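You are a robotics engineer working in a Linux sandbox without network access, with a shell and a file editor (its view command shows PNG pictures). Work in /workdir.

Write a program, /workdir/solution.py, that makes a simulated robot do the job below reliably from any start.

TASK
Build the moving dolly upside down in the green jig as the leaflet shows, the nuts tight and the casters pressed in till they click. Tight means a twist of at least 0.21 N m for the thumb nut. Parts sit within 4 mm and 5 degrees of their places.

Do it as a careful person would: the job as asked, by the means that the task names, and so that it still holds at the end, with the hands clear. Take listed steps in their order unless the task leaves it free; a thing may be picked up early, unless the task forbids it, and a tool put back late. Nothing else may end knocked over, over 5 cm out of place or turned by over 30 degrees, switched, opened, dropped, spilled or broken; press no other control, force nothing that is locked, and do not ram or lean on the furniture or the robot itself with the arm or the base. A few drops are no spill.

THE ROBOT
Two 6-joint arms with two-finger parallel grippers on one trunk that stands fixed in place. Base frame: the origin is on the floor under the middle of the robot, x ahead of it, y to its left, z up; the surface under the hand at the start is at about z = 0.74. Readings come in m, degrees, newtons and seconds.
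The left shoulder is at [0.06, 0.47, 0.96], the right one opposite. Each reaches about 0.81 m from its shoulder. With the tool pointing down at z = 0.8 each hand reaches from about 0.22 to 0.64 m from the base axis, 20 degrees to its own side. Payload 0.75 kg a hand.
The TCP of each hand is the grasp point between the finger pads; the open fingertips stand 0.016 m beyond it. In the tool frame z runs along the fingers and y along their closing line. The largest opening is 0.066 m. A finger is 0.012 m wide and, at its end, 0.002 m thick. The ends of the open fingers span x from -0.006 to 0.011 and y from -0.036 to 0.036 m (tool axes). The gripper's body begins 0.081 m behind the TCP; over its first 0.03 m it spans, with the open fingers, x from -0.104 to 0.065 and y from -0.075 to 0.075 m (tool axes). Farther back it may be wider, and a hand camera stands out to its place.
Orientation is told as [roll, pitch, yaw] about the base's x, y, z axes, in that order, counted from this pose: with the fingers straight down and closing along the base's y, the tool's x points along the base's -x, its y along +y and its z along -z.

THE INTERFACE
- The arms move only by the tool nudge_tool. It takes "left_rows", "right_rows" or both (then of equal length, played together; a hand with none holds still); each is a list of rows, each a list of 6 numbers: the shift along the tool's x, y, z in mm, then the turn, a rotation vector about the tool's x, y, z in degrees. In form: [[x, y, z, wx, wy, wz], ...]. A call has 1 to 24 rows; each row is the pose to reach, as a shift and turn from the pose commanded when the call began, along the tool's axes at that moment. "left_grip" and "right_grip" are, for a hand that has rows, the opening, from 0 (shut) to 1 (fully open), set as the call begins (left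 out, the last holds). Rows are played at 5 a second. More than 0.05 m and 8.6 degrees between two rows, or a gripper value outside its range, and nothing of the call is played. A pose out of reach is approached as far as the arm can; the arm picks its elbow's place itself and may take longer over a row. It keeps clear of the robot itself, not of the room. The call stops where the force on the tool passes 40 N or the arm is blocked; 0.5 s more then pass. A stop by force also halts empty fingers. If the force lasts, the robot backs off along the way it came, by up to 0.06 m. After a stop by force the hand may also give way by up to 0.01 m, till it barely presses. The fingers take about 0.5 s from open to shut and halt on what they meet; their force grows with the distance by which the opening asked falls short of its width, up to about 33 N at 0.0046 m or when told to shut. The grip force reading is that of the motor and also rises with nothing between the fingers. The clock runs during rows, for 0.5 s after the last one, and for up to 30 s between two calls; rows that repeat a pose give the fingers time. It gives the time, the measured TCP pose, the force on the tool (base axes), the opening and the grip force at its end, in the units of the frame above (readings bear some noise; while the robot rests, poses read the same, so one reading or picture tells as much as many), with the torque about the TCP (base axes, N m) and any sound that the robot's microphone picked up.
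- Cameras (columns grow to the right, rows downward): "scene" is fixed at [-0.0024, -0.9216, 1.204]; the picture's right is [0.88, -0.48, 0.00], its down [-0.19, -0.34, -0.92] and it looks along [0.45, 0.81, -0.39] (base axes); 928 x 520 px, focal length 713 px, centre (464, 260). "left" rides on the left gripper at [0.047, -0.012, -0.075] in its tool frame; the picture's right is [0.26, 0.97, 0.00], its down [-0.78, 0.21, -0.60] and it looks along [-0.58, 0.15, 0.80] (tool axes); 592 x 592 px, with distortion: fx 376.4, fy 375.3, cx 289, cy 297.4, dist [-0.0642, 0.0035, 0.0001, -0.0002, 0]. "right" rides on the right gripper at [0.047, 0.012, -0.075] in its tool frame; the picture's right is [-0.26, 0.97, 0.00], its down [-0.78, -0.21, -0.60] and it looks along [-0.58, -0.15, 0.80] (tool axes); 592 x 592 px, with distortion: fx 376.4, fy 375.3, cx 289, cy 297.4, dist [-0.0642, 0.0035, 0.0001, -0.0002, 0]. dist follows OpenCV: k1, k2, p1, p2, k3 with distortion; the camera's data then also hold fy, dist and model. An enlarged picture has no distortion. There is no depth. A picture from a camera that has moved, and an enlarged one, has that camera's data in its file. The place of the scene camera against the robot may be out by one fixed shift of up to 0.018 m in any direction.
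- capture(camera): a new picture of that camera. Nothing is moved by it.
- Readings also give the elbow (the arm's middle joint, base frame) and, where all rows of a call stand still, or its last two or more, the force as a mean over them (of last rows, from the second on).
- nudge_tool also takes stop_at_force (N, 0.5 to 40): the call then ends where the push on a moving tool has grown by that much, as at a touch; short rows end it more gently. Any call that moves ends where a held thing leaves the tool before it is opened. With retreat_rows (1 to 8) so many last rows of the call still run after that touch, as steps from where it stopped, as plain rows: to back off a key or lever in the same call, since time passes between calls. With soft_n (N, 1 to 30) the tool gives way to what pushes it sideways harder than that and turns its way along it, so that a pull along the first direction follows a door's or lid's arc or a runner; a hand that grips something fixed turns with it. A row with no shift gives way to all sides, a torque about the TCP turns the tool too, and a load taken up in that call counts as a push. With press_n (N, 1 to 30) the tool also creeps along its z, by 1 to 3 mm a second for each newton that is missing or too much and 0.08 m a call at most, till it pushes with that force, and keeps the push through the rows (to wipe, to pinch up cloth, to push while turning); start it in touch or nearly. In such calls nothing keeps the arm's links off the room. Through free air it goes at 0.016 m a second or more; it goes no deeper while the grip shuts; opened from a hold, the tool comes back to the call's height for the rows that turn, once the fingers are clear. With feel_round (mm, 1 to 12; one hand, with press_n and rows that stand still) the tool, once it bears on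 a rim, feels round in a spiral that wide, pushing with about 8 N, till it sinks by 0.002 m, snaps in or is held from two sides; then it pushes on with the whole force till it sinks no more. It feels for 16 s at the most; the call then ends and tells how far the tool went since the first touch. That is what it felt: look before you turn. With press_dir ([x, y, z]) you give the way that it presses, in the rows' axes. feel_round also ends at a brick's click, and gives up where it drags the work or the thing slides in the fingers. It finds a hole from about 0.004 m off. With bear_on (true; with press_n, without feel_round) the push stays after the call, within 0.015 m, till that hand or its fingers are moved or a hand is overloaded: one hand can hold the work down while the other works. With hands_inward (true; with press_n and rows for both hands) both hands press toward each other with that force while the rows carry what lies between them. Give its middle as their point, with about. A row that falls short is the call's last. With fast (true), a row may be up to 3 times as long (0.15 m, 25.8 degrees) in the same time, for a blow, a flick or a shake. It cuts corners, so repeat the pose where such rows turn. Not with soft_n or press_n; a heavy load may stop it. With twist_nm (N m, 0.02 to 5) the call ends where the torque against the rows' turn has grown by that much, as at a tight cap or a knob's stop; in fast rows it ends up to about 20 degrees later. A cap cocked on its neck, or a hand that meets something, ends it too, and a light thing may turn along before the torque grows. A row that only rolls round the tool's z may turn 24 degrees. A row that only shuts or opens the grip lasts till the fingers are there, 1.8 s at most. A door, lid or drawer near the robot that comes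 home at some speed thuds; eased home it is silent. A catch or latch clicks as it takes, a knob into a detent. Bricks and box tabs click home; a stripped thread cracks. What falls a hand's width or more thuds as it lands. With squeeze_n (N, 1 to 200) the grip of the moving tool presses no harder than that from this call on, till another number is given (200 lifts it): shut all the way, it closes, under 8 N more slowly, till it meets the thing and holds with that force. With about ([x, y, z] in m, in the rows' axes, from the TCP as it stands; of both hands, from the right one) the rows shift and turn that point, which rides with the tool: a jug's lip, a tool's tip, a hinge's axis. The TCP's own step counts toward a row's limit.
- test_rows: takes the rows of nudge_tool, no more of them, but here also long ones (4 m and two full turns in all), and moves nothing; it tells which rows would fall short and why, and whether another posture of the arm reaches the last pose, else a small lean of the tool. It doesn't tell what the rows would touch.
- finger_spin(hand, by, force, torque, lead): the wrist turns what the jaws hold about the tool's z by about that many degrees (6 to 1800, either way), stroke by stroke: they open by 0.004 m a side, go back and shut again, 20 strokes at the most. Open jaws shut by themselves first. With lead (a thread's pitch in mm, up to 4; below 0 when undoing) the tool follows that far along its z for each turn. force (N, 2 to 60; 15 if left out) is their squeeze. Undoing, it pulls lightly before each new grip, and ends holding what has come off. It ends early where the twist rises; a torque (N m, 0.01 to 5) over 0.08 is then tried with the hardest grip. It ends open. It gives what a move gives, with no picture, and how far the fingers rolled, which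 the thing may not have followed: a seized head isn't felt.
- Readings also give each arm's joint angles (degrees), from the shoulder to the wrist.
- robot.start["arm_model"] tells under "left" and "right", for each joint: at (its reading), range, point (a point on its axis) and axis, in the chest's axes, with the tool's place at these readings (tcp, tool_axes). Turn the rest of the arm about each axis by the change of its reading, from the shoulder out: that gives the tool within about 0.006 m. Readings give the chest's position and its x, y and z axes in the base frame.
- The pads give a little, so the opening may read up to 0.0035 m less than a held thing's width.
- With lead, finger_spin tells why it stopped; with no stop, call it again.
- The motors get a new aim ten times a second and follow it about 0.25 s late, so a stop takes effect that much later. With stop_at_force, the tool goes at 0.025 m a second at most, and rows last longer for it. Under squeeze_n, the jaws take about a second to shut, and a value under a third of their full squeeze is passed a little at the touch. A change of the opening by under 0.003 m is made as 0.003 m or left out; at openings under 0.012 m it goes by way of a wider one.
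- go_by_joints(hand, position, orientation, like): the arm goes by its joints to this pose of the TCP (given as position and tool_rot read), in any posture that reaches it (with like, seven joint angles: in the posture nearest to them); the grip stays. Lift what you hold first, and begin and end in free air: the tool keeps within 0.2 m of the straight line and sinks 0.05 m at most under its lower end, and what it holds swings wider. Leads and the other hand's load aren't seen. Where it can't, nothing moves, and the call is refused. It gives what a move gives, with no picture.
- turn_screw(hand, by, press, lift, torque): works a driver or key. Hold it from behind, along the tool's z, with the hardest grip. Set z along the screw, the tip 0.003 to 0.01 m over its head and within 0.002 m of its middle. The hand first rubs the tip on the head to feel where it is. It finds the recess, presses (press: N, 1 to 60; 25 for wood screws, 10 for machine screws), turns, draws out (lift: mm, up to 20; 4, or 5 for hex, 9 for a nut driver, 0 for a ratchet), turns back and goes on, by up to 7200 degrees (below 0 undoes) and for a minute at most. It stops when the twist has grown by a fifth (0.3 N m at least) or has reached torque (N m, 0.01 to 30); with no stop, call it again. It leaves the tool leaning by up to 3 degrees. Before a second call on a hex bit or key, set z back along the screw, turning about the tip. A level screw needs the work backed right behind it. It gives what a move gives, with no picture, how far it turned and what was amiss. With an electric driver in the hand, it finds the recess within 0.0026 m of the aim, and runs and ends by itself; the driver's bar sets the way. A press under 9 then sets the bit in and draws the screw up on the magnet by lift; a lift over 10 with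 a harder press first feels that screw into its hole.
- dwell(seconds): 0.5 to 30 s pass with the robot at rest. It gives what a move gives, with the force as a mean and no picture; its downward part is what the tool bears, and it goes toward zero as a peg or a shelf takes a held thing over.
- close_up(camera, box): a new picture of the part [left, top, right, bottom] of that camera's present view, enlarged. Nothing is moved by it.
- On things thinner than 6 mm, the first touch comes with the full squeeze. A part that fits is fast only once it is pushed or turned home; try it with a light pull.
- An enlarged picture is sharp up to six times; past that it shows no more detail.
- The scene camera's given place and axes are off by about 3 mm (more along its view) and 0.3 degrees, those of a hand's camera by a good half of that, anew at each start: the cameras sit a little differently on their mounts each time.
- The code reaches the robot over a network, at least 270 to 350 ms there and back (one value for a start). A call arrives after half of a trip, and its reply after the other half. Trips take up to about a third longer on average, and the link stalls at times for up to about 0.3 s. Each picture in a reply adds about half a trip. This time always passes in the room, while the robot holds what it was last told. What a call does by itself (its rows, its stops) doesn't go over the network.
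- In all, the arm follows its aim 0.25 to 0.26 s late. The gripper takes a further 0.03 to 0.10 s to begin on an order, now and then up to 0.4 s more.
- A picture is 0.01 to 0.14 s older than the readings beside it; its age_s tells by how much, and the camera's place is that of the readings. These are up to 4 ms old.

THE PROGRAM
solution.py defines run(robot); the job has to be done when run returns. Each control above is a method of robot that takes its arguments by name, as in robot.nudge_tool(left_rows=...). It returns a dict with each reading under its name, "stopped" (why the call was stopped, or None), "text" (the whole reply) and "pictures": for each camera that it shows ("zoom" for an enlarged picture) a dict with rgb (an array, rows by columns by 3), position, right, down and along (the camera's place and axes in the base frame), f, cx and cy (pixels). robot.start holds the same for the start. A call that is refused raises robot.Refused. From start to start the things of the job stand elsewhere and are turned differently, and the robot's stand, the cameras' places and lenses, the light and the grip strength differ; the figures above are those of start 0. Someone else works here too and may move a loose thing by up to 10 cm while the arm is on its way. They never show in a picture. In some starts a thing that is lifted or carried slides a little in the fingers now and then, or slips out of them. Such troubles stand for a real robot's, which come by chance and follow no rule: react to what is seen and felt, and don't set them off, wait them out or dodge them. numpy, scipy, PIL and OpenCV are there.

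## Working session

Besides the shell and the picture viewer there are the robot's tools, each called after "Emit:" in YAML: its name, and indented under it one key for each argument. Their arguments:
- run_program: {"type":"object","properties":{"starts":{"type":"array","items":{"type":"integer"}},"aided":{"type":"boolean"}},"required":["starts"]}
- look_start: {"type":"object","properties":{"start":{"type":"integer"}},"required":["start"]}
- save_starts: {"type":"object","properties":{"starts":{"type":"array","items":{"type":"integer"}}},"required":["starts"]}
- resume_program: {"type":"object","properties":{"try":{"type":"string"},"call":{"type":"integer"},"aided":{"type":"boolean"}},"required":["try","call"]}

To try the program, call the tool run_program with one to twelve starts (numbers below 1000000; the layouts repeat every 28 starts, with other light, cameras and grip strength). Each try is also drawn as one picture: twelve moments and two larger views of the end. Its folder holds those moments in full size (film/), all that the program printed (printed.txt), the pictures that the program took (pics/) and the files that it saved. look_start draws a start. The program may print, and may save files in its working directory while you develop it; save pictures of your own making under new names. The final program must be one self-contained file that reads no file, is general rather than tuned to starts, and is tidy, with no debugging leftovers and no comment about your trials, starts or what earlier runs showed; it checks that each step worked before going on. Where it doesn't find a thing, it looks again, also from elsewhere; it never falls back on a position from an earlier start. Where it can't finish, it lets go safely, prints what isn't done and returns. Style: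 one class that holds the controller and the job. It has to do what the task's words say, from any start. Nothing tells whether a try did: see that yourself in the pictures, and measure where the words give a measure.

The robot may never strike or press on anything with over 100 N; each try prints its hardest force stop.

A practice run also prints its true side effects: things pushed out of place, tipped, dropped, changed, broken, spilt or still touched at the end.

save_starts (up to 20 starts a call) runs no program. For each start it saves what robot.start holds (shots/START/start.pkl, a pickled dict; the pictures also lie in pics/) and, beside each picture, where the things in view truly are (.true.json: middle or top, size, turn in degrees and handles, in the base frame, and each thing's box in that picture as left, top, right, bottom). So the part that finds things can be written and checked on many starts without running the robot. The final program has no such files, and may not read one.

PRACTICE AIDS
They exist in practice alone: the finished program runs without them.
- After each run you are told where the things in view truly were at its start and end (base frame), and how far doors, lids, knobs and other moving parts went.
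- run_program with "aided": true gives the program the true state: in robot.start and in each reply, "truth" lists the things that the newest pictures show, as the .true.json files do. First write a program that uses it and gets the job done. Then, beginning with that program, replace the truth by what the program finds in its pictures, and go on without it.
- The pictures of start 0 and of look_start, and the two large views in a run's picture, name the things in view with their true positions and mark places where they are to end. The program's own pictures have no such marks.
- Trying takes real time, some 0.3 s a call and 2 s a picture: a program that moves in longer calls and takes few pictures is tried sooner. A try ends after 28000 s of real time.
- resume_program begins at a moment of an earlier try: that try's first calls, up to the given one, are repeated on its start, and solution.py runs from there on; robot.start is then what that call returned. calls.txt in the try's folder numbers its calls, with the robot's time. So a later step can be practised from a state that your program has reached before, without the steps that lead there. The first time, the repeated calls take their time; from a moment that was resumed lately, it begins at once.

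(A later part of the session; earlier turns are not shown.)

View /workdir/m.png

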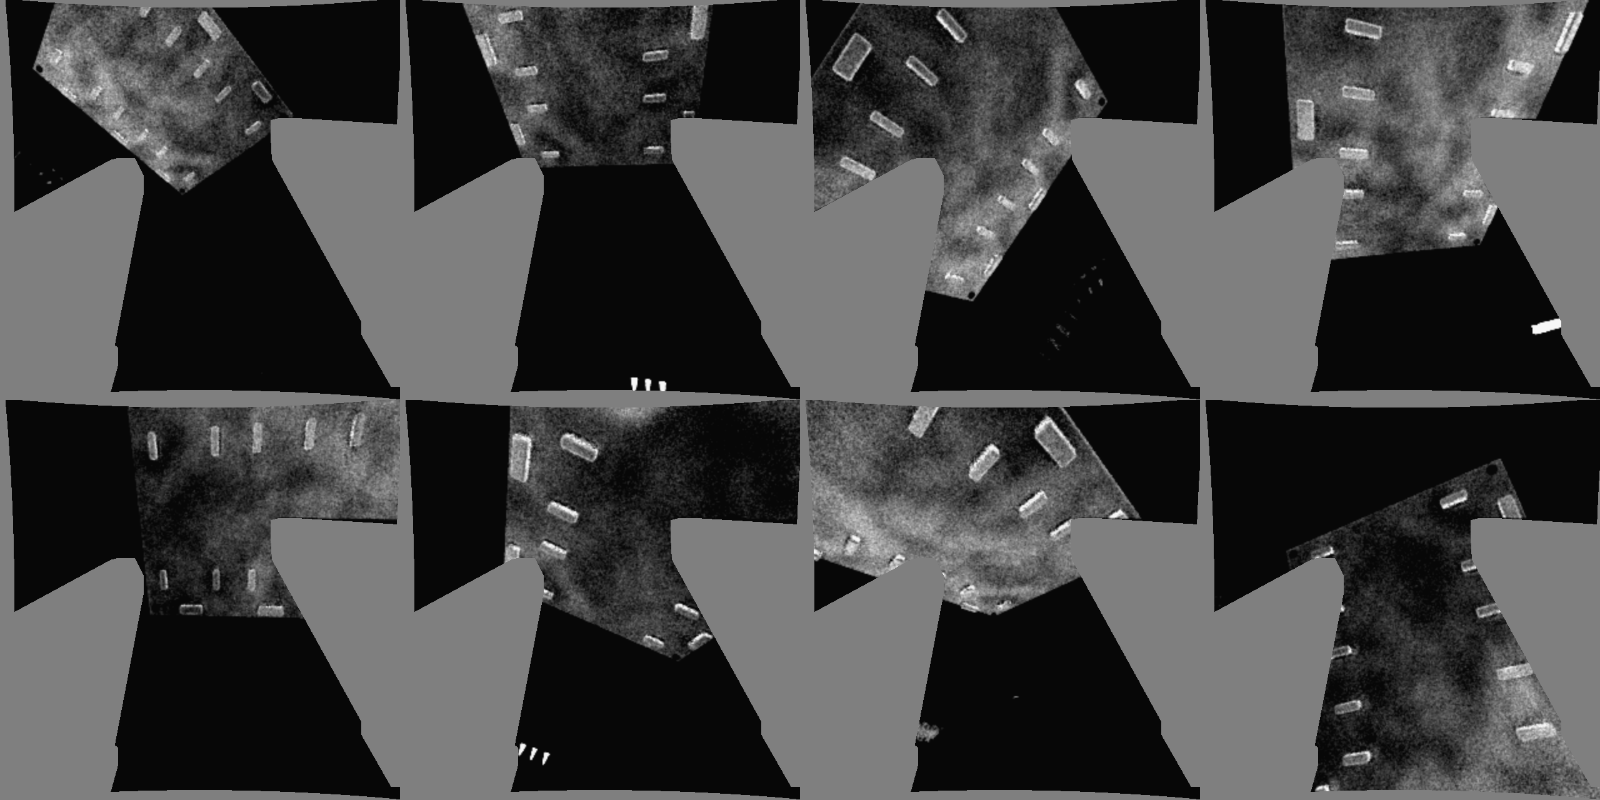

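View /workdir/runs/045_start79/film.png

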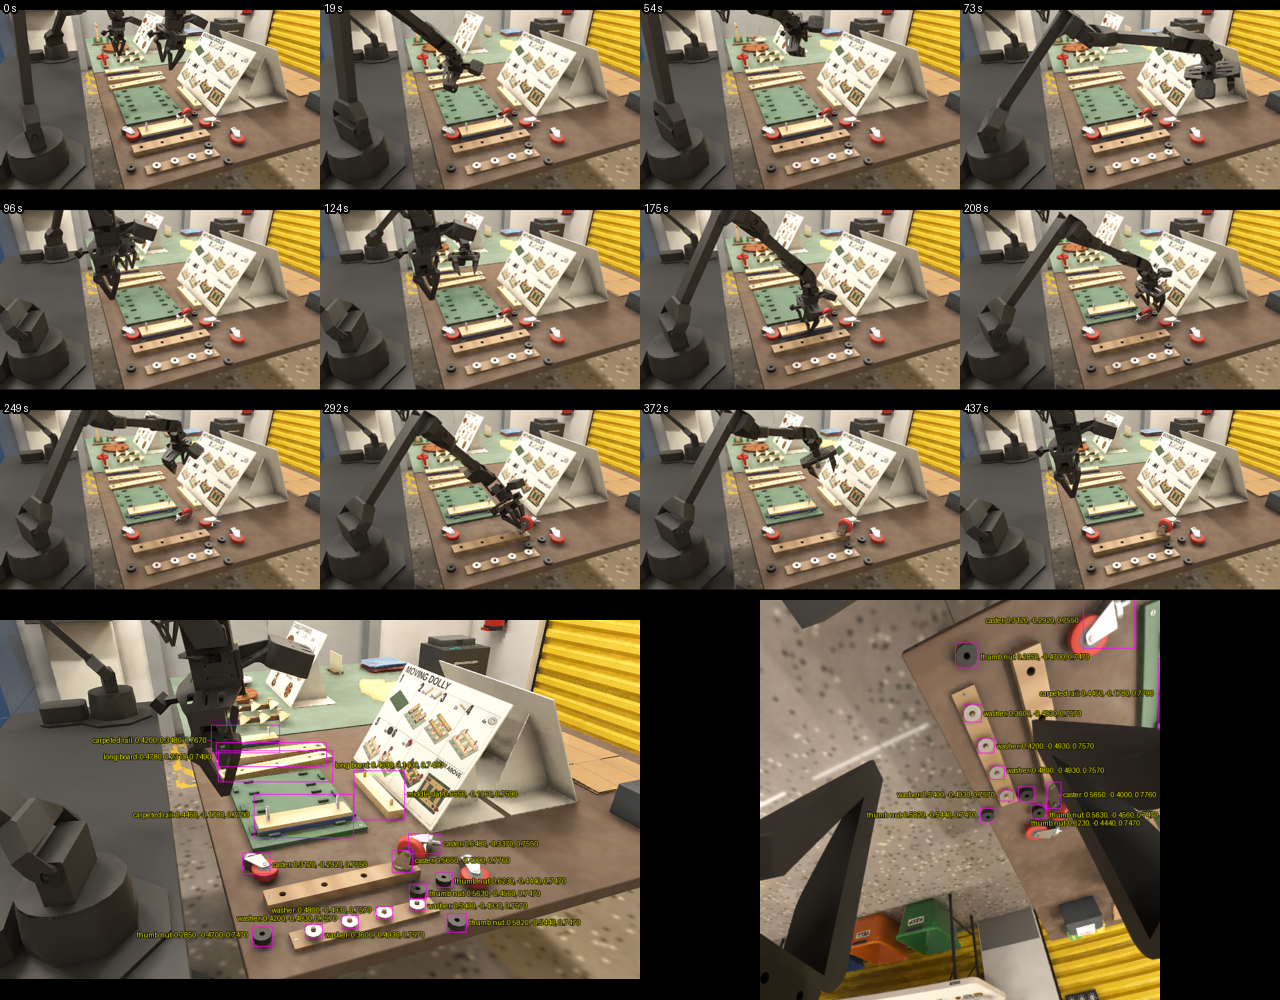

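```bash
cd /workdir; (python3 dev/rp.py 045_start79 > /tmp/r79.txt 2>&1 &) ; sed -n 420,900p dev/src/e_class.py
```

```text
    def near(self, thing, views):
        """The best match of a thing near its pose; a nut or an upright caster may have turned any way."""
        spread, others = loose(4, 2, 2, 2) if thing.form.long else loose(2, 2, 4, 10), self.known(thing)
        standing = thing.kind == "caster" and thing.frame[2, 2] > 0.9
        turns = TWISTS if thing.kind == "nut" else SPINS if standing else SPINS[:1]
        shiny = thing.kind in ("caster", "washer")
        found = match_edges(thing.form, [thing.frame], views, spread, others) if shiny else likeliest()
        if found.score < 0.5:
            found = likeliest(found, match(thing.form, [thing.frame @ turns], views, spread, others))
        self.note("near", thing.kind, found.score, getattr(found, "frame", None))
        return found

    def perches(self, kind):
        """Groups of poses in which a kind may stand in a hole or hang on a peg or stud."""
        if kind == "caster":
            return [pose(place + Z) @ SPINS for place in self.mouths()]
        places = [spot(rail.frame, [x, 0, z]) for rail in self.all("rail") for x in (-PITCH_X, PITCH_X)
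                  for z in {"washer": (BAR + BOARD + 1, STUD - 3), "nut": (STUD - 4, STUD + 3)}.get(kind, ())]
        places += [spot(holder.frame, [x + aside, 0, z]) for holder in self.all("holder") if kind == "washer"
                   for aside, z in ((0, 17), (-15, 12), (15, 12)) for x in PEGS]
        tilts = slants((25, 45, 65))
        hanging = pose(6 * tilts[:, :, 2] * [1, 1, 0], tilts) if kind == "washer" else TWISTS
        return [pose(place) @ hanging for place in places]

    def recheck(self, lost, views):
        """Sees whether the loose things round a lost one are still in their places."""
        for other in self.loose_things():
            close = other is not lost and gap_between(lost, other) < 50
            if close and best_views(views, other.form, other.frame, 1):
                found = self.near(other, views)
                other.frame, other.score = found.frame if found.score > SURE else other.frame, found.score

    def seek(self, kind, views, area, others):
        """The best match of a kind within an area: on a perch, lying flat, or askew on other things."""
        best, enough = likeliest(), beyond_doubt(FORMS[kind])
        for guesses in self.perches(kind):
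            if best.score < enough and area[cell_of(guesses[0, :3, 3])] and plausible(FORMS[kind], guesses[0], others):
                best = likeliest(best, match(FORMS[kind], [guesses], views, loose(1.5, 2, 6, 10), others))
                if best.score < enough and kind == "washer":
                    best = likeliest(best, match_edges(FORMS[kind], guesses, views, loose(2, 2, 10, 1), others))
        for levels, askew in (((0,), False), ((5, JIG_TOP, 25, 35, 51), True)):
            if best.score < enough:
                best = likeliest(best, *sightings(kind, views, area, levels, others, 1, askew))
        self.note("seek", kind, best.score, getattr(best, "frame", None))
        return best

    def inspect(self, thing, views, ring, others):
        """Adds views round the place of a thing, keeping the hands above wherever it may be. Returns its best match."""
        rings = ((280, 40, 130), (320, 130, 260)) if thing.form.long else ((180, 15, 110), (240, 90, 220))
        distance, spread, radius = rings[ring]
        place, height = thing.frame[:3, 3], np.clip(top_of(thing), 50, 120)
        doubt = self.add("unknown", pose(place * [1, 1, 0]), shape([lathe([(100, 0), (100, height)])], 200))
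        try:
            views += self.views_around(place, distance, spread)
        finally:
            self.forget(doubt)
        if ring == 0:
            self.recheck(thing, views)
        best = self.near(thing, views)
        if best.score < beyond_doubt(thing.form):
            area = self.area & (norm(PLAN - place[:2], axis=2) < radius)
            best = likeliest(best, self.seek(thing.kind, views, area, others))
        return best

    def locate(self, kind, lost=None, doubtful=False):
        """Looks for a thing of a kind: where it was lost, then farther and farther from there.

        What only might be the thing gets a closer look, and is ruled out if it is not.
        A doubtful thing has to show very well in its place, or it is weighed against the whole table.
        """
        views, others, best = [], self.known(lost), likeliest()
        for stage in range(0 if lost else 2, 4):
            if stage < 2:
                found = self.inspect(lost, views, stage, others)
            else:
                views += [view for arm in self.arms for view in self.tour(arm, 380 - 50 * stage)]
                found = self.seek(kind, views, self.area, others)
            for _ in range(1 if stage < 2 else 3):
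                if 0.25 < found.score <= (SURE if stage < 2 else 0.55):
                    suspect = SimpleNamespace(kind=kind, form=FORMS[kind], frame=found.frame, score=0.0)
                    found = self.inspect(suspect, [], 0, others)
                    if found.score > SURE:
                        break
                    if stage > 1:
                        others.append(suspect)
                        found = self.seek(kind, views, self.area, others)
            best = likeliest(best, found)
            if best.score > (beyond_doubt(FORMS[kind]) if doubtful and stage < 2 else SURE):
                return best
        raise Lost(f"a {kind} is not to be found")

    def relocate(self, thing, doubtful=False):
        thing.score = 0.0
        try:
            found = self.locate(thing.kind, thing, doubtful)
        except Lost:
            self.forget(thing)
            raise
        thing.frame, thing.score = found.frame, found.score

    def loose_things(self):
        return [thing for thing in self.things if thing.kind in GRIPS and thing.home is None]

    def spare(self, kind, seat):
        """A loose thing of a kind, near a seat and well seen; it is looked for afresh if none is known."""
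        def rank(thing):
            away = norm(thing.frame[:2, 3] - seat[:2, 3])
            return away > ON_STUD, thing.setbacks, thing.score < SURE, away

        known = [thing for thing in self.loose_things() if thing.kind == kind]
        return min(known, key=rank) if known else self.discover(kind)

    def discover(self, kind):
        found = self.locate(kind)
        return self.add(kind, found.frame, score=found.score)

    def refit(self, thing, views, spread):
        """Fits a thing to some views near where it is thought to be."""
        near = neighbours(thing.form, thing.frame, self.visible(thing))
        found = refine(thing.form, thing.frame, views, spread, near, slack=0.7 * (len(views) > 1))
        self.note("refit", thing.kind, found.quality, found.count, found.frame, step_to(found.frame, thing.frame))
        return found

    # ------------------------------------------------------------ handling

    def choose(self, thing, goals, fitting, toll, lenient=False, without=()):
        """The next move of a thing towards its goals, each stop on the way costing a toll.

        Returns the arm, the tool's pose on the thing, the grip's width and where the move may end; or None.
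        """
        grips, turns, room = GRIPS[thing.kind], SYMMETRY[thing.kind], self.room(thing, *without)
        count, own, caster = len(grips.costs), np.tile(grips.costs, 2), thing.kind == "caster"

        def table(frames, options=np.arange(2 * count), lenient=False):
            turned, columns = varied(frames, turns), []
            for k, arm in enumerate(self.arms):
                mine = options[options // count == k] % count
                columns.append(efforts(arm, room, turned, grips.poses[mine], grips.widths[mine], caster, lenient))
                columns[-1][np.ix_(np.abs(turned[:, 2, 1]) < 0.9, grips.purposes[mine] == "shift")] = np.inf
            return np.hstack(columns).reshape(len(frames), len(turns), -1)

        first = table(thing.frame[None], lenient=lenient)[0] + own
        last = 2 * table(goals).min((0, 1)) + own + np.where(fitting & np.tile(grips.purposes != "fit", 2), np.inf, 0)
        rest = last.copy()
        if np.isfinite(first.min()) and (first + last).min() > toll + 2:
            few = np.union1d(*(np.argsort(cost)[:None if caster else 60] for cost in (first.min(0), last)))
            stops = np.r_[self.holes(thing), self.parking(thing, 120000 // len(few) // len(turns))]
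            raised = stops[:, 2, 3:] > 33
            between = table(stops, few).min(1) + 1.5 * raised if len(stops) else np.full((1, len(few)), np.inf)
            for _ in range(3):
                via = between + toll + (between + own[few] + rest[few]).min(1, keepdims=True)
                rest[few] = np.minimum(last[few], via.min(0))
        self.note("plans", (first + last).min(), (first + rest).min(), lenient, len(without))
        if not np.isfinite((first + rest).min()):
            return None
        way, option = np.unravel_index((first + rest).argmin(), first.shape)
        if rest[option] < last[option]:
            goals = stops[via[:, np.searchsorted(few, option)] < rest[option] + 0.5]
        return self.arms[option // count], turns[way] @ grips.poses[option % count], grips.widths[option % count], goals

    def parking(self, thing, count, rests=None):
        """Some poses in which a thing can be laid down for a while, away from the table's edges and the leaflet."""
        room, others, frames = self.room(thing), self.known(thing), []
        inner = cv2.erode(np.uint8(self.table), np.ones((13 if thing.form.long else 25,) * 2, np.uint8)) > 0
        rests = rests_of(thing.kind) if rests is None else rests
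        for _ in range(5000):
            frame = shifted(rests[self.dice.integers(len(rests))], self.dice.uniform([-160, -420, 0], [180, 400, 0]))
            if (len(frames) < count and inner[cell_of(carry(frame, thing.form.corners))].all()
                    and not touching(self.all("leaflet")[0], frame[:3, 3], 85)):
                level = resting_height(room, thing.form, frame)
                if level is not None:
                    frame = shifted(frame, level * Z)
                    if level < 1 or level > 30 and plausible(thing.form, frame, others) == 1:
                        frames.append(frame)
        return np.array(frames).reshape(-1, 4, 4)

    def sockets(self):
        boards = [board for board in self.all("board") if board.home is not None]
        return [spot(board.frame, [x, 0, BOARD]) for board in boards for x in (-SOCKET_Y, SOCKET_Y)]

    def mouths(self):
        """The holes that take a caster: those of the rack and, once the nuts are on, the sockets."""
        places = [spot(rack.frame, [x, 0, RACK_TOP]) for rack in self.all("rack") for x in RACK_HOLES]
        return places + self.sockets() * (sum(nut.home is not None for nut in self.all("nut")) == COUNTS["nut"])

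    def holes(self, thing):
        """Poses from which a thing, if it is a caster, can drop into a free hole."""
        frames = varied(pose(np.reshape(self.mouths(), (-1, 3)) + DROP * Z), SPINS)
        body = thing.form.hull[thing.form.hull[:, 2] >= 0]
        return frames[(thing.kind == "caster") & (clearance(self.room(thing), carry(frames, body)).min(1) > 6)]

    def jaw_gap(self, thing, tool, width):
        """The opening that leaves as much room outside the fingers as inside."""
        openings = np.minimum(width + np.array([5, 7, 10, 14, 30 if thing.kind == "caster" else 14]), WIDE)
        outside = hand_gap(self.room(thing), np.tile(tool, (len(openings), 1, 1)), openings)
        return openings[np.argmax(np.minimum((openings - width) / 2, outside + 1 + (outside > 3.5) * 15))]

    @staticmethod
    def way_out(thing, tool):
        """The direction in which open fingers leave a thing, and how far they have to go."""
        if thing.form.long:
            return unit(Z - tool[2, 1] * tool[:3, 1]), 14
        up = -tool[:3, 2] if thing.kind == "caster" else unit(Z - tool[2, 1] * tool[:3, 1])
        return up, ((carry(thing.frame, thing.form.corners) - spot(tool, TIP)) @ up).max()

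    def pick(self, arm, thing, grip, width):
        """Takes a thing, lifts it and measures how it sits in the fingers."""
        self.use(arm)
        tool = thing.frame @ grip
        up, low = self.way_out(thing, tool)
        heights = low + np.arange(10, 110, 5)
        hovers = shifted(tool, heights[:, None] * up)
        cramped = np.maximum(8 - self.gaps(arm, hovers, WIDE), 0)
        high = heights[np.argmin(np.abs(heights - low - 25) / 10 + strain(joints_for(arm, hovers)) / 3 + 3 * cramped)]
        self.go(arm, joints_for(arm, shifted(tool, high * up)), WIDE)
        spread = loose(2, 1.5, 3, 3) if thing.kind == "caster" else loose(2, 0.5, 0.7, 2)
        found = self.refit(thing, [self.look(arm)], spread)
        if found.quality < SURE:
            raise Trouble(f"the {thing.kind} is not where it was")
        thing.frame = found.frame
        tool = thing.frame @ grip
        opening = self.jaw_gap(thing, tool, width)
        way = self.ramp(arm, tool, spot(tool, TIP), opening, up)
        self.follow(arm, way(np.linspace(high, low + 6, 5)[1:]), grip=opening)
        self.follow(arm, way(np.linspace(low + 6, 7, 4 + int(low / 12))[1:]))
        self.follow(arm, way([4, 1.5, 0]))
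        if thing.kind == "washer" and spot(grip, TIP)[2] > -1:
            self.play(arm, way([-1.5, -3]))
        self.grip(arm, 0)
        self.note("closed", self.opening(arm), self.reading[arm.name + "_gripper_force"], step_to(tool, self.tool(arm)))
        arm.held, arm.inside, arm.width = thing, inverse(self.tool(arm)) @ thing.frame, width
        if not self.holding(arm):
            arm.held = None
            self.grip(arm, opening)
            self.glide(arm, shifted(tool, high * up))
            raise Trouble(f"the fingers missed the {thing.kind}")
        for other in self.loose_things():
            other.score *= other is thing or gap_between(thing, other) > 2
        self.glide(arm, shifted(tool, 30 * (Z if thing.kind == "caster" else up)), 5)
        self.check_hold(arm)

    def grip(self, arm, opening, **options):
        self.send(arm, [arm.sent] * 2, opening, **options)

    def holding(self, arm):
        return arm.width - 6 < self.opening(arm) < arm.width + 5

    def check_hold(self, arm):
        """Measures how the held thing sits in the fingers, where it may have swung or slid. Returns the view."""
        thing, view = arm.held, self.look(arm)
        tool = view.frame @ arm.fingers
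        thing.frame = tool @ arm.inside
        if self.opening(arm) < 2:
            arm.held = None
            raise Trouble(f"the {thing.kind} has slipped out")

        def fitted(frame):
            return refine(thing.form, frame, [view], loose(2, 2, 3, 3), reaches=(14, 9, 5, 3))

        def merit(found):
            return found.quality - 0.06 * norm(found.frame[:3, 2] - thing.frame[:3, 2]) + 0.02 * (found is fits[0])

        fits = [fitted(thing.frame)]
        fits += map(fitted, tool @ slips(thing.form) @ arm.inside if fits[0].quality < 0.64 else ())
        fits += map(fitted, thing.frame @ SLIDES if thing.form.long else ())
        found = max(fits, key=merit)
        self.note("held", thing.kind, self.opening(arm), found.quality, found.count, found.frame, step_to(found.frame, thing.frame))
        thing.score = found.quality * self.holding(arm)
        if found.quality > SEEN:
            thing.frame, arm.inside = found.frame, inverse(tool) @ found.frame
        return view

    def awkwardness(self, arm, frames):
        """How hard it is for an arm to have the thing it holds at each of some poses."""
        return efforts(arm, self.room(), frames, inverse(arm.inside)[None], np.array([arm.width]), lenient=True)[:, 0]

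    def bring(self, arm, goals, height):
        """Carries the held thing to some height above the easiest of its goals. Returns that goal."""
        frames = varied(goals, SYMMETRY[arm.held.kind])
        travel = np.abs(joints_for(arm, frames @ inverse(arm.inside)) - self.joints(arm)).max(1)
        cost = self.awkwardness(arm, frames) + 0.05 * travel
        self.note("bring", cost.min(), frames[cost.argmin()])
        if not np.isfinite(cost.min()):
            raise Trouble(f"the {arm.held.kind} cannot be brought to its place in this grip")
        goal = frames[cost.argmin()]
        self.go(arm, joints_for(arm, shifted(goal, height * Z) @ inverse(arm.inside)))
        return goal

    def let_go(self, arm):
        """Opens the fingers and lifts them clear."""
        thing, tool = arm.held, self.tool(arm)
        thing.frame, arm.held = tool @ arm.inside, None
        self.grip(arm, self.jaw_gap(thing, tool, max(arm.width, self.opening(arm))))
        up, low = self.way_out(thing, tool)
        self.glide(arm, shifted(tool, (low + 25) * up))

    def set_down(self, arm, goals):
        """Lays the held thing down, or stands it in a hole, and sees how it has come to rest."""
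        thing = arm.held
        goal = self.bring(arm, goals, 32)
        view = self.check_hold(arm)
        if thing.kind == "caster" and any(norm(goal[:3, 3] - mouth - DROP * Z) < 1 for mouth in self.mouths()):
            goal = self.lower_in(arm, self.offset(view, goal[:3, 3]) @ goal, STEM - DROP)
            self.glide(arm, goal @ inverse(arm.inside), 2)
            goal = shifted(goal, -DROP * Z)
        else:
            way = self.ramp(arm, goal @ inverse(arm.inside), goal[:3, 3], arm.width)
            self.follow(arm, way([26, 20, 14, 8]))
            if thing.score > SEEN:
                self.play(arm, way([5, 2, 0, -2]))
        self.let_go(arm)
        thing.frame = goal
        found = self.near(thing, [self.look(arm)])
        if found.score > SURE:
            thing.frame, thing.score = found.frame, found.score
        else:
            self.relocate(thing)

    def fetch(self, thing, goals, fitting=True):
        """Gets a thing into a hand that can take it to one of the goals, by way of stops if need be."""
        for toll in (5, 7, 9, 12, 20, 40, 40):
            if thing.score < SURE:
                self.relocate(thing)
            if fitting and self.make_room(thing, goals[0]):
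                continue
            if thing.form.long and thing.frame[2, 2] < 0.85 and goals[0, 2, 2] > 0.9:
                self.roll_back(thing)
                continue
            move = self.choose(thing, goals, fitting, toll) or self.choose(thing, goals, fitting, toll, lenient=True)
            if not move and self.free(thing, goals, fitting):
                raise Trouble(f"the {thing.kind} was hemmed in")
            if not move:
                break
            arm, grip, width, ends = move
            self.note("fetch", thing.kind, arm.name, grip, width, ends[0])
            self.pick(arm, thing, grip, width)
            if ends is goals:
                return arm
            self.set_down(arm, ends)
        raise Stuck(f"no arm can take the {thing.kind} where it has to go")

    def put(self, thing, places):
        if not len(places):
            raise Stuck(f"there is no room for the {thing.kind}")
        self.set_down(self.fetch(thing, places, fitting=False), places)

    def roll_back(self, bar):
        """Sets a toppled bar down on its edge, so that it tips back onto its underside."""
        self.put(bar, self.parking(bar, 40, varied(rests_of(bar.kind), rolled(bar.kind, [45, -45]))))

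    def stow(self, thing):
        """Puts a loose thing somewhere else, a caster in the rack."""
        for places in (self.holes(thing), self.parking(thing, 30)):
            away = (norm(places[:, :2, 3] - thing.frame[:2, 3], axis=1) > 70) & (places[:, 2, 3] < 33)
            with suppress(Stuck):
                return self.put(thing, places[away])
        raise Stuck(f"the {thing.kind} cannot be cleared away")

    def clear_away(self, thing, *waiting):
        """Stows a thing, if that can be done, while another waits for it. Returns whether it was."""
        self.note("clear", thing.kind, thing.frame)
        before, self.waiting = self.waiting, self.waiting + waiting
        try:
            self.persist(self.stow, thing, patience=5)
        except (Lost, Stuck):
            return False
        finally:
            self.waiting = before
        return True

    def make_room(self, thing, seat):
        """Clears away what lies on a thing, at its seat or, for a bar, in the jig. Returns whether it did."""
        cleared, reach = False, thing.form.size + 160
        for other in self.loose_things():
            if other is not thing and any(touching(other, frame[:3, 3], reach) for frame in (thing.frame, seat)):
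                room = relief([other])
                raised = np.maximum(carry(thing.frame, thing.form.points) + 3 * Z, [-np.inf, -np.inf, 1])
                on_it = clearance(room, raised).min() < 0 and middle_of(other)[2] > middle_of(thing)[2]
                at_seat = clearance(room, carry(seat, thing.form.points)).min() < 6
                in_jig = (np.abs(other.frame[:2, 3]) < JIG.corners[:, :2].max(0)).all()
                if on_it or at_seat or in_jig and thing.form.long and not other.form.long:
                    cleared |= self.clear_away(other, thing)
        return cleared

    def free(self, thing, goals, fitting):
        """Clears away a neighbour that keeps the hands from a thing. Returns whether it did."""
        others = [other for other in self.loose_things()
                  if not among(other, (thing, *self.waiting)) and gap_between(thing, other) < 70]
        others = sorted(others, key=lambda other: gap_between(thing, other))[:min(3, 4 - len(self.waiting))]
        others.sort(key=lambda other: not self.choose(thing, goals, fitting, 5, True, (other,)))
        return any(self.clear_away(other, thing) for other in others)

    def offset(self, view, point, *without):
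        """The small move by which a view shows the jig and what is built in it displaced, near a point."""
        built = [thing for thing in self.visible(*without) if thing.home is not None and touching(thing, point, 130)]
        near = [thing for thing in self.visible() if not among(thing, built) and touching(thing, point, 200)]
        spread = pivoted(loose(0.8, 0.5, 0.15, 0.2), point)
        found = refine(joined(built), np.eye(4), [view], spread, near, reaches=(8, 4, 3))
        self.note("offset", found.quality, found.count, step_to(found.frame @ pose(point), pose(point)))
        return found.frame if found.quality > SEEN and found.count > 40 else np.eye(4)

    def standing(self, arm, goal):
        """How far the held thing's feet are from where they would be at a goal, along the goal's axes."""
        self.check_hold(arm)
        self.note("over", step_to(arm.held.frame, goal))
        if arm.held.score < SEEN:
            raise Trouble(f"the {arm.held.kind} is not seen in the fingers")
        feet = feet_of(arm.held.kind)
        return carry(inverse(goal) @ arm.held.frame, feet) - feet

    def lower_in(self, arm, goal, depth):
        """Feels for guides that begin some depth above a goal until the held thing is in. Returns the goal as felt."""
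        thing, first = arm.held, arm.inside
        guides, drift = guesses_at_guides(thing.kind, self.dice), np.zeros(2)
        entry, limit = shifted(goal, depth * Z), rad(6 if thing.kind == "caster" and arm.width != 27 else 25)
        for attempt in range(16):
            swung = norm(arm.inside[:3, 2] - first[:3, 2]) > limit
            if thing.score < SEEN or swung or self.awkwardness(arm, entry[None])[0] > 99:
                break
            aim = best_aim(guides)
            aside = np.r_[goal[:2, :2] @ (aim[:2] - drift), 0, 0, 0, aim[2]]
            way = self.ramp(arm, entry @ inverse(arm.inside), entry[:3, 3], arm.width)
            self.follow(arm, way([6, 14, 17, 14, 11] if attempt else [22, 18, 14, 11], aside))
            self.follow(arm, way([9, 7, 5], aside), 0.6)
            for heights in ([3, 1, -1, -2.5, -4], [-5.5, -7]):
                self.play(arm, way(heights, aside))
                feet = self.standing(arm, goal)
                sunk, landed = depth - feet[:, 2].max(), feet.mean(0)[:2]
                self.note("tap", aim * [1, 1, 57.3], landed, sunk, feet[-1, 2] - feet[0, 2])
                level = thing.frame[2, 2] > (0.82 if thing.kind == "washer" else 0.97)
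                if sunk > 2.5 and norm(landed - aim[:2]) < 4 and level:
                    return goal @ pose(np.r_[landed, 0], about(Z, (feet[-1, 1] - feet[0, 1]) / 200))
                if sunk < 0.3 and heights[-1] > -5:
                    break
            learn_from_miss(guides, feet)
            drift = np.clip(drift + 0.4 * (landed - aim[:2]), -2, 2)
        raise Trouble(f"the {thing.kind} does not go in")

    def work_down(self, arm, goal, enough):
        """Brings the held thing down its guides to near enough its goal, rocking it where it catches."""
        self.glide(arm, shifted(goal, -1.5 * Z) @ inverse(arm.inside), 4)
        for radius in (2, 3.5, 5, 5, 7, 0):
            height = self.standing(arm, goal)[:, 2].max()
            if height < enough:
                return
            tool, angle = shifted(goal, (height - 1) * Z) @ inverse(arm.inside), np.arange(18) * 0.7 + radius
            path = joints_for(arm, shifted(tool, radius * np.c_[np.cos(angle), np.sin(angle), 0 * angle]))
            self.play(arm, path + pushing(arm, path[0], -2 * Z, tool[:3, 3]))
            self.glide(arm, shifted(goal, max(height - 8, -1.5) * Z) @ inverse(arm.inside), 4)
            if step_to(self.tool(arm) @ arm.inside, goal)[2] < height - 5:
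                self.glide(arm, shifted(goal, -1.5 * Z) @ inverse(arm.inside), 4)
        raise Trouble(f"the {arm.held.kind} does not go down")

    def withdraw(self, arm):
        """Gets a hand clear after trouble, with what it holds set down."""
        thing = arm.held
        if thing and not self.holding(arm):
            self.grip(arm, 0)
        if thing and self.opening(arm) < 2:
            thing.frame, thing.score, arm.held = self.tool(arm) @ arm.inside, 0.0, None
        if arm.held:
            self.glide(arm, shifted(self.tool(arm), np.clip(140 - spot(self.tool(arm), TIP)[2], 0, 45) * Z), 5)
            self.check_hold(arm)
            as_it_is = pose(np.zeros(3), SPINS[:, :3, :3] @ thing.frame[:3, :3])
            as_it_is = shifted(as_it_is, -carry(as_it_is[0], thing.form.corners)[:, 2].min() * Z)
            holes = self.holes(thing)
            holes = holes[(norm(holes[:, :2, 3] - thing.frame[:2, 3], axis=1) > 20) & (thing.score > SEEN)]
            anyhow = self.parking(thing, 100, as_it_is)
            for places in (self.parking(thing, 100), holes, anyhow, shifted(anyhow, 4 * Z), shifted(anyhow, 15 * Z)):
                if len(places) and self.awkwardness(arm, varied(places, SYMMETRY[thing.kind])).min() < 12:
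                    break
            self.set_down(arm, places)
        elif spot(self.tool(arm), TIP)[2] < 130:
            self.grip(arm, min(self.opening(arm) + 10, WIDE))
            exits = shifted(self.tool(arm), 60 * unit(np.outer([0.2, 1, 3, 9], Z) - self.tool(arm)[:3, 2]))
            free = np.isfinite(strain(joints_for(arm, exits))) * np.minimum(self.gaps(arm, exits, WIDE), 8)
            self.glide(arm, exits[free.argmax()])

    def persist(self, step, thing, *arguments, patience=9):
        """Does a step with a thing; after trouble, finds that thing again and starts over."""
        again = False
```

```bash
cd /workdir; sed -n 900,1200p dev/src/e_class.py
```

```text
        again = False
        while True:
            try:
                if again:
                    for arm in self.arms:
                        self.withdraw(arm)
                    if thing.home is not None:
                        thing.frame = thing.home
                        return None
                    self.relocate(thing, doubtful=thing.setbacks > 1)
                return step(thing, *arguments)
            except (Trouble, *NUMERICAL) as trouble:
                self.note("TROUBLE", trouble)
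                print(f"Setback with a {thing.kind}: {trouble}.")
                thing.setbacks += 1
                again, patience = True, patience - {Lost: 9, Stuck: 5}.get(type(trouble), 1)
                if patience <= 0 or self.reading["t"] > TIME_ALLOWED:
                    raise

    def lay(self, thing, seat, depth, fall=0):
        """Lays a thing into guides whose mouth is some depth above its seat; it may slide down the last bit."""
        if not self.seated(thing, seat):
            goal, depth = shifted(seat, fall * Z), depth - fall
            arm = self.fetch(thing, goal[None])
            goal = self.bring(arm, goal[None], depth + 24)
            felt = self.lower_in(arm, self.offset(self.check_hold(arm), goal[:3, 3]) @ goal, depth)
            self.work_down(arm, pose(felt[:3, 3], thing.frame[:3, :3]) if fall else felt, min(depth / 2.2, 5))
            self.let_go(arm)
            thing.frame = shifted(felt, -fall * Z)
            self.confirm(arm, thing, seat)
        thing.home, thing.frame = seat, moved(seat, self.miss(thing, seat) * [1, 1, 0, 0, 0, 1])

    @staticmethod
    def miss(thing, seat):
        """The step from a seat to a thing, as far as its symmetry tells."""
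        steps = step_to(thing.frame, seat @ SYMMETRY[thing.kind])
        return steps[norm(steps[:, 3:], axis=1).argmin()]

    def seated(self, thing, seat):
        miss, flat = self.miss(thing, seat), thing.kind == "washer"
        rise = top_of(thing) - carry(seat, thing.form.corners)[:, 2].max()
        placed = norm(miss[:2]) < 4 and abs(rise) < 3.5 + 3 * flat and norm(miss[3:]) < rad(5 + 10 * flat)
        return placed and thing.score > SURE

    def confirm(self, arm, thing, seat):
        """Checks that a thing sits in its seat."""
        view = self.look(arm)
        found = self.refit(thing, [view], loose(2, 1, 1, 1))
        thing.frame, thing.score = found.frame, found.quality
        thing.frame = inverse(self.offset(view, seat[:3, 3])) @ found.frame
        self.note("laid", thing.kind, self.miss(thing, seat))
        if not self.seated(thing, seat):
            raise Trouble(f"the {thing.kind} does not lie in its place")

    # ------------------------------------------------------------ nuts

    def sweep(self, arm, nut, inside):
        """The headings through which a hand can turn a nut clockwise without letting go.

        The elbow stays well bent, for a stretched arm's friction reads as a force and stops it.
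        """
        headings = -rad(np.arange(0, 720, 4))
        tools = pose(np.r_[nut.frame[:2, 3], SEATED], about(Z, headings[:90])) @ inverse(inside)
        joints = joints_for(arm, tools)
        good = (strain(joints) < 8) & (joints[:, 2] > rad(48))
        good[good] = hand_gap(self.room(nut), tools[good], ROUND_NUT) > 1
        runs = np.split(np.arange(180), np.flatnonzero(~np.tile(good, 2)))
        return headings[max(runs, key=len)[1:]][:80]

    def stroke(self, arm, centre, headings, grip, **options):
        """Sets the fingers, then turns the hand about a stud, following the thread."""
        upright = arm.inside[2, 2] < -0.99
        count = int(abs(headings[-1] - headings[0]) / rad(21 if upright else 7.5)) + 2
        headings = np.linspace(headings[0], headings[-1], count)[1:]
        sink = PITCH * np.minimum(headings - headings[0], 0) / (2 * np.pi)
        path = joints_for(arm, pose(centre + sink[:, None] * Z, about(Z, headings)) @ inverse(arm.inside))
        options.setdefault("lead", 0.5 if upright else 0.8)
        reply = self.play(arm, path, grip, pause=2 * (grip is not None), fast=upright and count > 2, **options)
        if grip:
            arm.trim = arm.trim + 0.5 * (path[-1] - self.joints(arm))
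        return reply

    def nut_on(self, arm, nut, stud):
        """Where the arm's camera shows the middle of a nut on its stud, and how high it sits."""
        view = self.look(arm)
        nut.frame = levelled(nut.frame)
        found = self.refit(nut, [view], loose(1.5, 1.5, 0.7, 8))
        nut.frame, offset = found.frame, self.offset(view, stud)
        place = spot(inverse(offset), found.frame[:3, 3])
        self.note("NUT", place, "in tool", inverse(self.tool(arm)) @ found.frame)
        if found.quality < SEEN or min(norm(seen[:2] - stud[:2]) for seen in (place, nut.frame[:3, 3])) > ON_STUD:
            raise Trouble("the nut is not on its stud")
        height = np.clip(place[2], SEATED, stud[2] + NUT - NOSE)
        return nut.frame[:3, 3].copy(), height

    def tighten(self, arm, centre, headings):
        """Turns a seated nut in small steps until the twist is high or the fingers ride over its corners.

        Returns whether it is tight; it gives up if the fingers begin to walk off the nut.
        """
        self.grip(arm, 0)
        least, twist, lean = self.opening(arm), 0.0, -arm.inside[2, 2]
        for heading in np.arange(headings[0], headings[-1] + rad(5), -rad(5))[:16]:
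            reply = self.stroke(arm, centre, [heading, heading - rad(5)], None)
            twist = max(twist, -self.tool(arm)[:3, 2] @ reply[arm.name + "_ft_torque"])
            least = min(least, self.opening(arm))
            self.note("step", -self.tool(arm)[:3, 2] @ reply[arm.name + "_ft_torque"], self.opening(arm))
            if least < FLATS - 2.5:
                break
            if twist > 0.15 + 0.35 * lean or (self.opening(arm) > least + 1.1 and twist > 0.15 + 0.15 * lean):
                return True
        return False

    def start_nut(self, nut, stud):
        """Sets a nut on the plain nose of a stud."""
        start = pose([stud + (NUT - NOSE) * Z])
        arm = self.fetch(nut, start)
        goal = self.bring(arm, start, NOSE + 24)
        self.lower_in(arm, self.offset(self.check_hold(arm), stud) @ goal, NOSE)
        self.let_go(arm)
        nut.frame = goal

    def reach_round(self, nut, stud):
        """Gets the open fingers of the better arm round a nut. Returns the arm, its headings and what it sees."""
        holds = [(arm, inverse(pose(axes=leaning(lean)) @ pose([-1.5 * bool(lean), 0, -12.5])), (lean / 10) ** 2)
                 for arm in self.arms for lean in range(-45, 46, 5)]
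        arm, inside, _ = max(holds, key=lambda hold: len(self.sweep(hold[0], nut, hold[1])) - hold[2])
        headings, arm.inside = self.sweep(arm, nut, inside), inside
        self.note("sweep", arm.name, inside, np.degrees(headings[[0, -1]]))
        if len(headings) < 12:
            raise Stuck("no arm can turn the nut")
        self.use(arm)
        first = pose(axes=about(Z, headings[0])) @ inverse(inside)
        self.go(arm, joints_for(arm, shifted(first, nut.frame[:3, 3] + 28 * Z)), ROUND_NUT)
        centre, height = self.nut_on(arm, nut, stud)
        way = self.ramp(arm, shifted(first, centre), centre, ROUND_NUT)
        self.follow(arm, way([22, 16, 10]))
        self.follow(arm, way([6, 3, 0]))
        return arm, headings, centre, height

    def rock_down(self, arm, nut, seat):
        """Works the dolly back into the jig by a tight nut, should it have ridden up on a guide."""
        arm.held, arm.width, arm.inside = nut, FLATS, inverse(self.tool(arm)) @ nut.frame
        try:
            self.check_hold(arm)
            self.work_down(arm, pose(seat[:3, 3], levelled(nut.frame)[:3, :3]), 3)
        finally:
            arm.held = None

    def screw_on(self, nut, seat):
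        """Starts a nut on a stud, runs it down and tightens it."""
        stud = np.r_[seat[:2, 3], JIG_TOP + STUD]
        if norm(nut.frame[:2, 3] - stud[:2]) > ON_STUD or abs(nut.frame[2, 2]) < 0.9:
            self.start_nut(nut, stud)
        arm, headings, centre, height = self.reach_round(nut, stud)
        seated = tight = False
        for _ in range(int(rad(4500) / (headings[0] - headings[-1])) + 3):
            if seated:
                seated, tight = False, self.tighten(arm, centre, headings)
            elif height > stud[2] + NUT - NOSE - 1:
                seated = self.stroke(arm, centre - 2 * Z, headings, 0, lead=0.8, twist_nm=0.3)["stopped"]
            else:
                seated = self.stroke(arm, centre, headings, 0, twist_nm=0.3 if height > SEATED + 2 else 0.18)["stopped"]
            if tight:
                break
            reached = headings[np.cos(headings - heading_of(self.tool(arm) @ arm.inside)).argmax()]
            lower = max(height - PITCH * (headings[0] - reached) / (2 * np.pi), SEATED)
            nut.frame = shifted(nut.frame, (lower - height) * Z)
            self.stroke(arm, centre, [reached, headings[0]], ROUND_NUT)
            centre, height = self.nut_on(arm, nut, stud)
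        if tight and height > SEATED + 3.5:
            self.rock_down(arm, nut, seat)
        self.grip(arm, ROUND_NUT)
        self.glide(arm, shifted(self.tool(arm), 30 * Z))
        if not tight or self.nut_on(arm, nut, stud)[1] > SEATED + 3.5:
            raise Trouble("the nut does not run down tight")
        nut.home, nut.frame, nut.score = seat, pose(seat[:3, 3], nut.frame[:3, :3]), 1.0

    # ------------------------------------------------------------ casters

    def press_in(self, caster, seat):
        """Stands a caster in its socket and pushes it straight down, harder and harder, until it clicks."""
        arm = self.fetch(caster, seat[None])
        self.bring(arm, seat[None], STEM + 24)
        seen = self.offset(self.check_hold(arm), seat[:3, 3]) @ seat
        seen = self.lower_in(arm, seen, STEM)
        self.glide(arm, seen @ inverse(arm.inside), 3)
        self.check_hold(arm)
        posture = joints_for(arm, seen @ inverse(arm.inside))
        per_newton = pushing(arm, posture, -Z, seen[:3, 3])
        for force in range(4, 37, 3):
            reply = self.play(arm, [posture + force * per_newton])
            self.note("press", force, reply[arm.name + "_ft_force"], step_to(self.tool(arm) @ arm.inside, seen))
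            if "snap" in reply["text"] or "click" in reply["text"]:
                caster.home = seat
            if caster.home is not None or norm(reply[arm.name + "_ft_force"]) > 34:
                break
        self.play(arm, [posture + share * force * per_newton for share in (0.7, 0.4, 0.2, 0)])
        self.let_go(arm)
        caster.frame = seen
        if caster.home is None:
            raise Trouble("the caster does not click in")
        self.confirm(arm, caster, seat)

    # ------------------------------------------------------------ the job

    def mount(self, kind, seat, step, *arguments):
        """Builds in one part; if the nearest will not do, it turns to another."""
        for tries_left in range(3, -1, -1):
            try:
                self.persist(step, self.spare(kind, seat), seat, *arguments)
                self.note("DONE", kind)
                return
            except Trouble:
                if not tries_left or self.reading["t"] > TIME_ALLOWED:
                    raise
                for arm in self.arms:
                    self.withdraw(arm)

    def measure(self, *kinds):
        """Looks at the jig from its four corners and notes where the parts of some kinds lie in it."""
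        views, parts = [], [thing for thing in self.visible() if thing.kind in GRIPS and thing.home is not None]
        for x, y in ((1, 1), (-1, 1), (-1, -1), (1, -1)):
            arm, corner = self.left if y > 0 else self.right, np.array([PITCH_X * x, RAIL_Y * y, 30])
            self.use(arm)
            views.append(self.view_of(arm, corner, 230, [0.15 - 0.15 * x, -0.3 * y, -1]))
            views[-1].frame = inverse(self.offset(views[-1], corner, *parts)) @ views[-1].frame
        for thing in parts:
            if thing.kind in kinds:
                spread = loose(1.5, 0.2, 0.1, 0.7) if thing.form.long else loose(2, 1.5, 2, 4)
                found = self.refit(thing, best_views(views, thing.form, thing.frame, 3) or views, spread)
                self.note("measured", thing.kind, found.quality, step_to(found.frame, thing.home))
                if found.quality > SURE and thing.form.long:
                    thing.frame = found.frame
                if found.quality > SURE and norm(step_to(found.frame, thing.home)[:3]) > 4.5:
                    print(f"A {thing.kind} seems to be out of its place.")

    def studs(self, height):
        """Seats on the studs, the one hardest to reach first."""
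        places = [spot(board.frame, [x, 0, 0]) for board in self.all("board") for x in (-RAIL_Y, RAIL_Y)]
        studs = np.array([spot(rail.frame, [x, 0, 0]) for rail in self.all("rail") for x in (-PITCH_X, PITCH_X)])
        places = [(place + studs[norm(studs - place, axis=1).argmin()]) / 2 for place in places]
        return [pose([x, y, height]) for x, y, _ in sorted(places, key=lambda place: -place[0] - 2 * place[1])]

    def lay_bars(self):
        for kind, y in (("rail", -RAIL_Y), ("slat", 0), ("rail", RAIL_Y)):
            self.mount(kind, pose([0, y, JIG_TOP]), self.lay, 7.7)
        self.measure("rail", "slat")

    def lay_boards(self):
        for side in (1, -1):
            ends = sorted((max(carry(rail.frame, np.outer([-1, 1], [PITCH_X, 0, BAR])), key=lambda end: side * end[0])
                           for rail in self.all("rail")), key=lambda end: end[1])
            seat = pose(np.r_[np.mean(ends, 0)[:2], JIG_TOP + BAR], about(Z, np.arctan2(*(ends[1] - ends[0])[1::-1])))
            self.mount("board", seat, self.lay, STUD - BAR)
            self.measure("rail", "slat", "board")

    def lay_washers(self):
        for holder in self.all("holder"):
            pegs = carry(holder.frame, np.array([[x, 0, 17] for x in PEGS]))
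            for thing in self.loose_things():
                if thing.kind != "washer" and depth_in(thing, pegs).max() > -13:
                    self.clear_away(thing)
        for seat in self.studs(SEATED - NUT - 1):
            self.mount("washer", seat, self.lay, JIG_TOP + STUD - seat[2, 3] + 1, 6)

    def screw_nuts(self):
        for seat in self.studs(SEATED):
            self.mount("nut", seat, self.screw_on)
        self.measure("board")

    def press_casters(self):
        for place in sorted(self.sockets(), key=lambda place: -place[0] - 2 * place[1]):
            self.mount("caster", pose(place, about(Z, -np.pi / 2)), self.press_in)
        self.measure("board", "nut", "caster")

    def build(self):
        """Does the leaflet's steps in their order and leaves the hands clear."""
        steps = {"finding the parts": self.survey, "the rails and the slat": self.lay_bars,
                 "the boards": self.lay_boards, "the washers": self.lay_washers,
                 "the nuts": self.screw_nuts, "the casters": self.press_casters}
        try:
            for name, step in list(steps.items()):
                step()
                del steps[name]
            print("The dolly is built.")
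        except (Trouble, *NUMERICAL) as trouble:
            self.note("FAILED", trouble)
            print(f"Stopped: {trouble}. Not done: {'; '.join(steps)}.")
        for arm in self.arms:
            for step in (self.withdraw, self.withdraw, self.park):
                try:
                    step(arm)
                except (Trouble, *NUMERICAL) as trouble:
                    print(f"While clearing the hands: {trouble}.")


def run(robot):
    Builder(robot).build()
```

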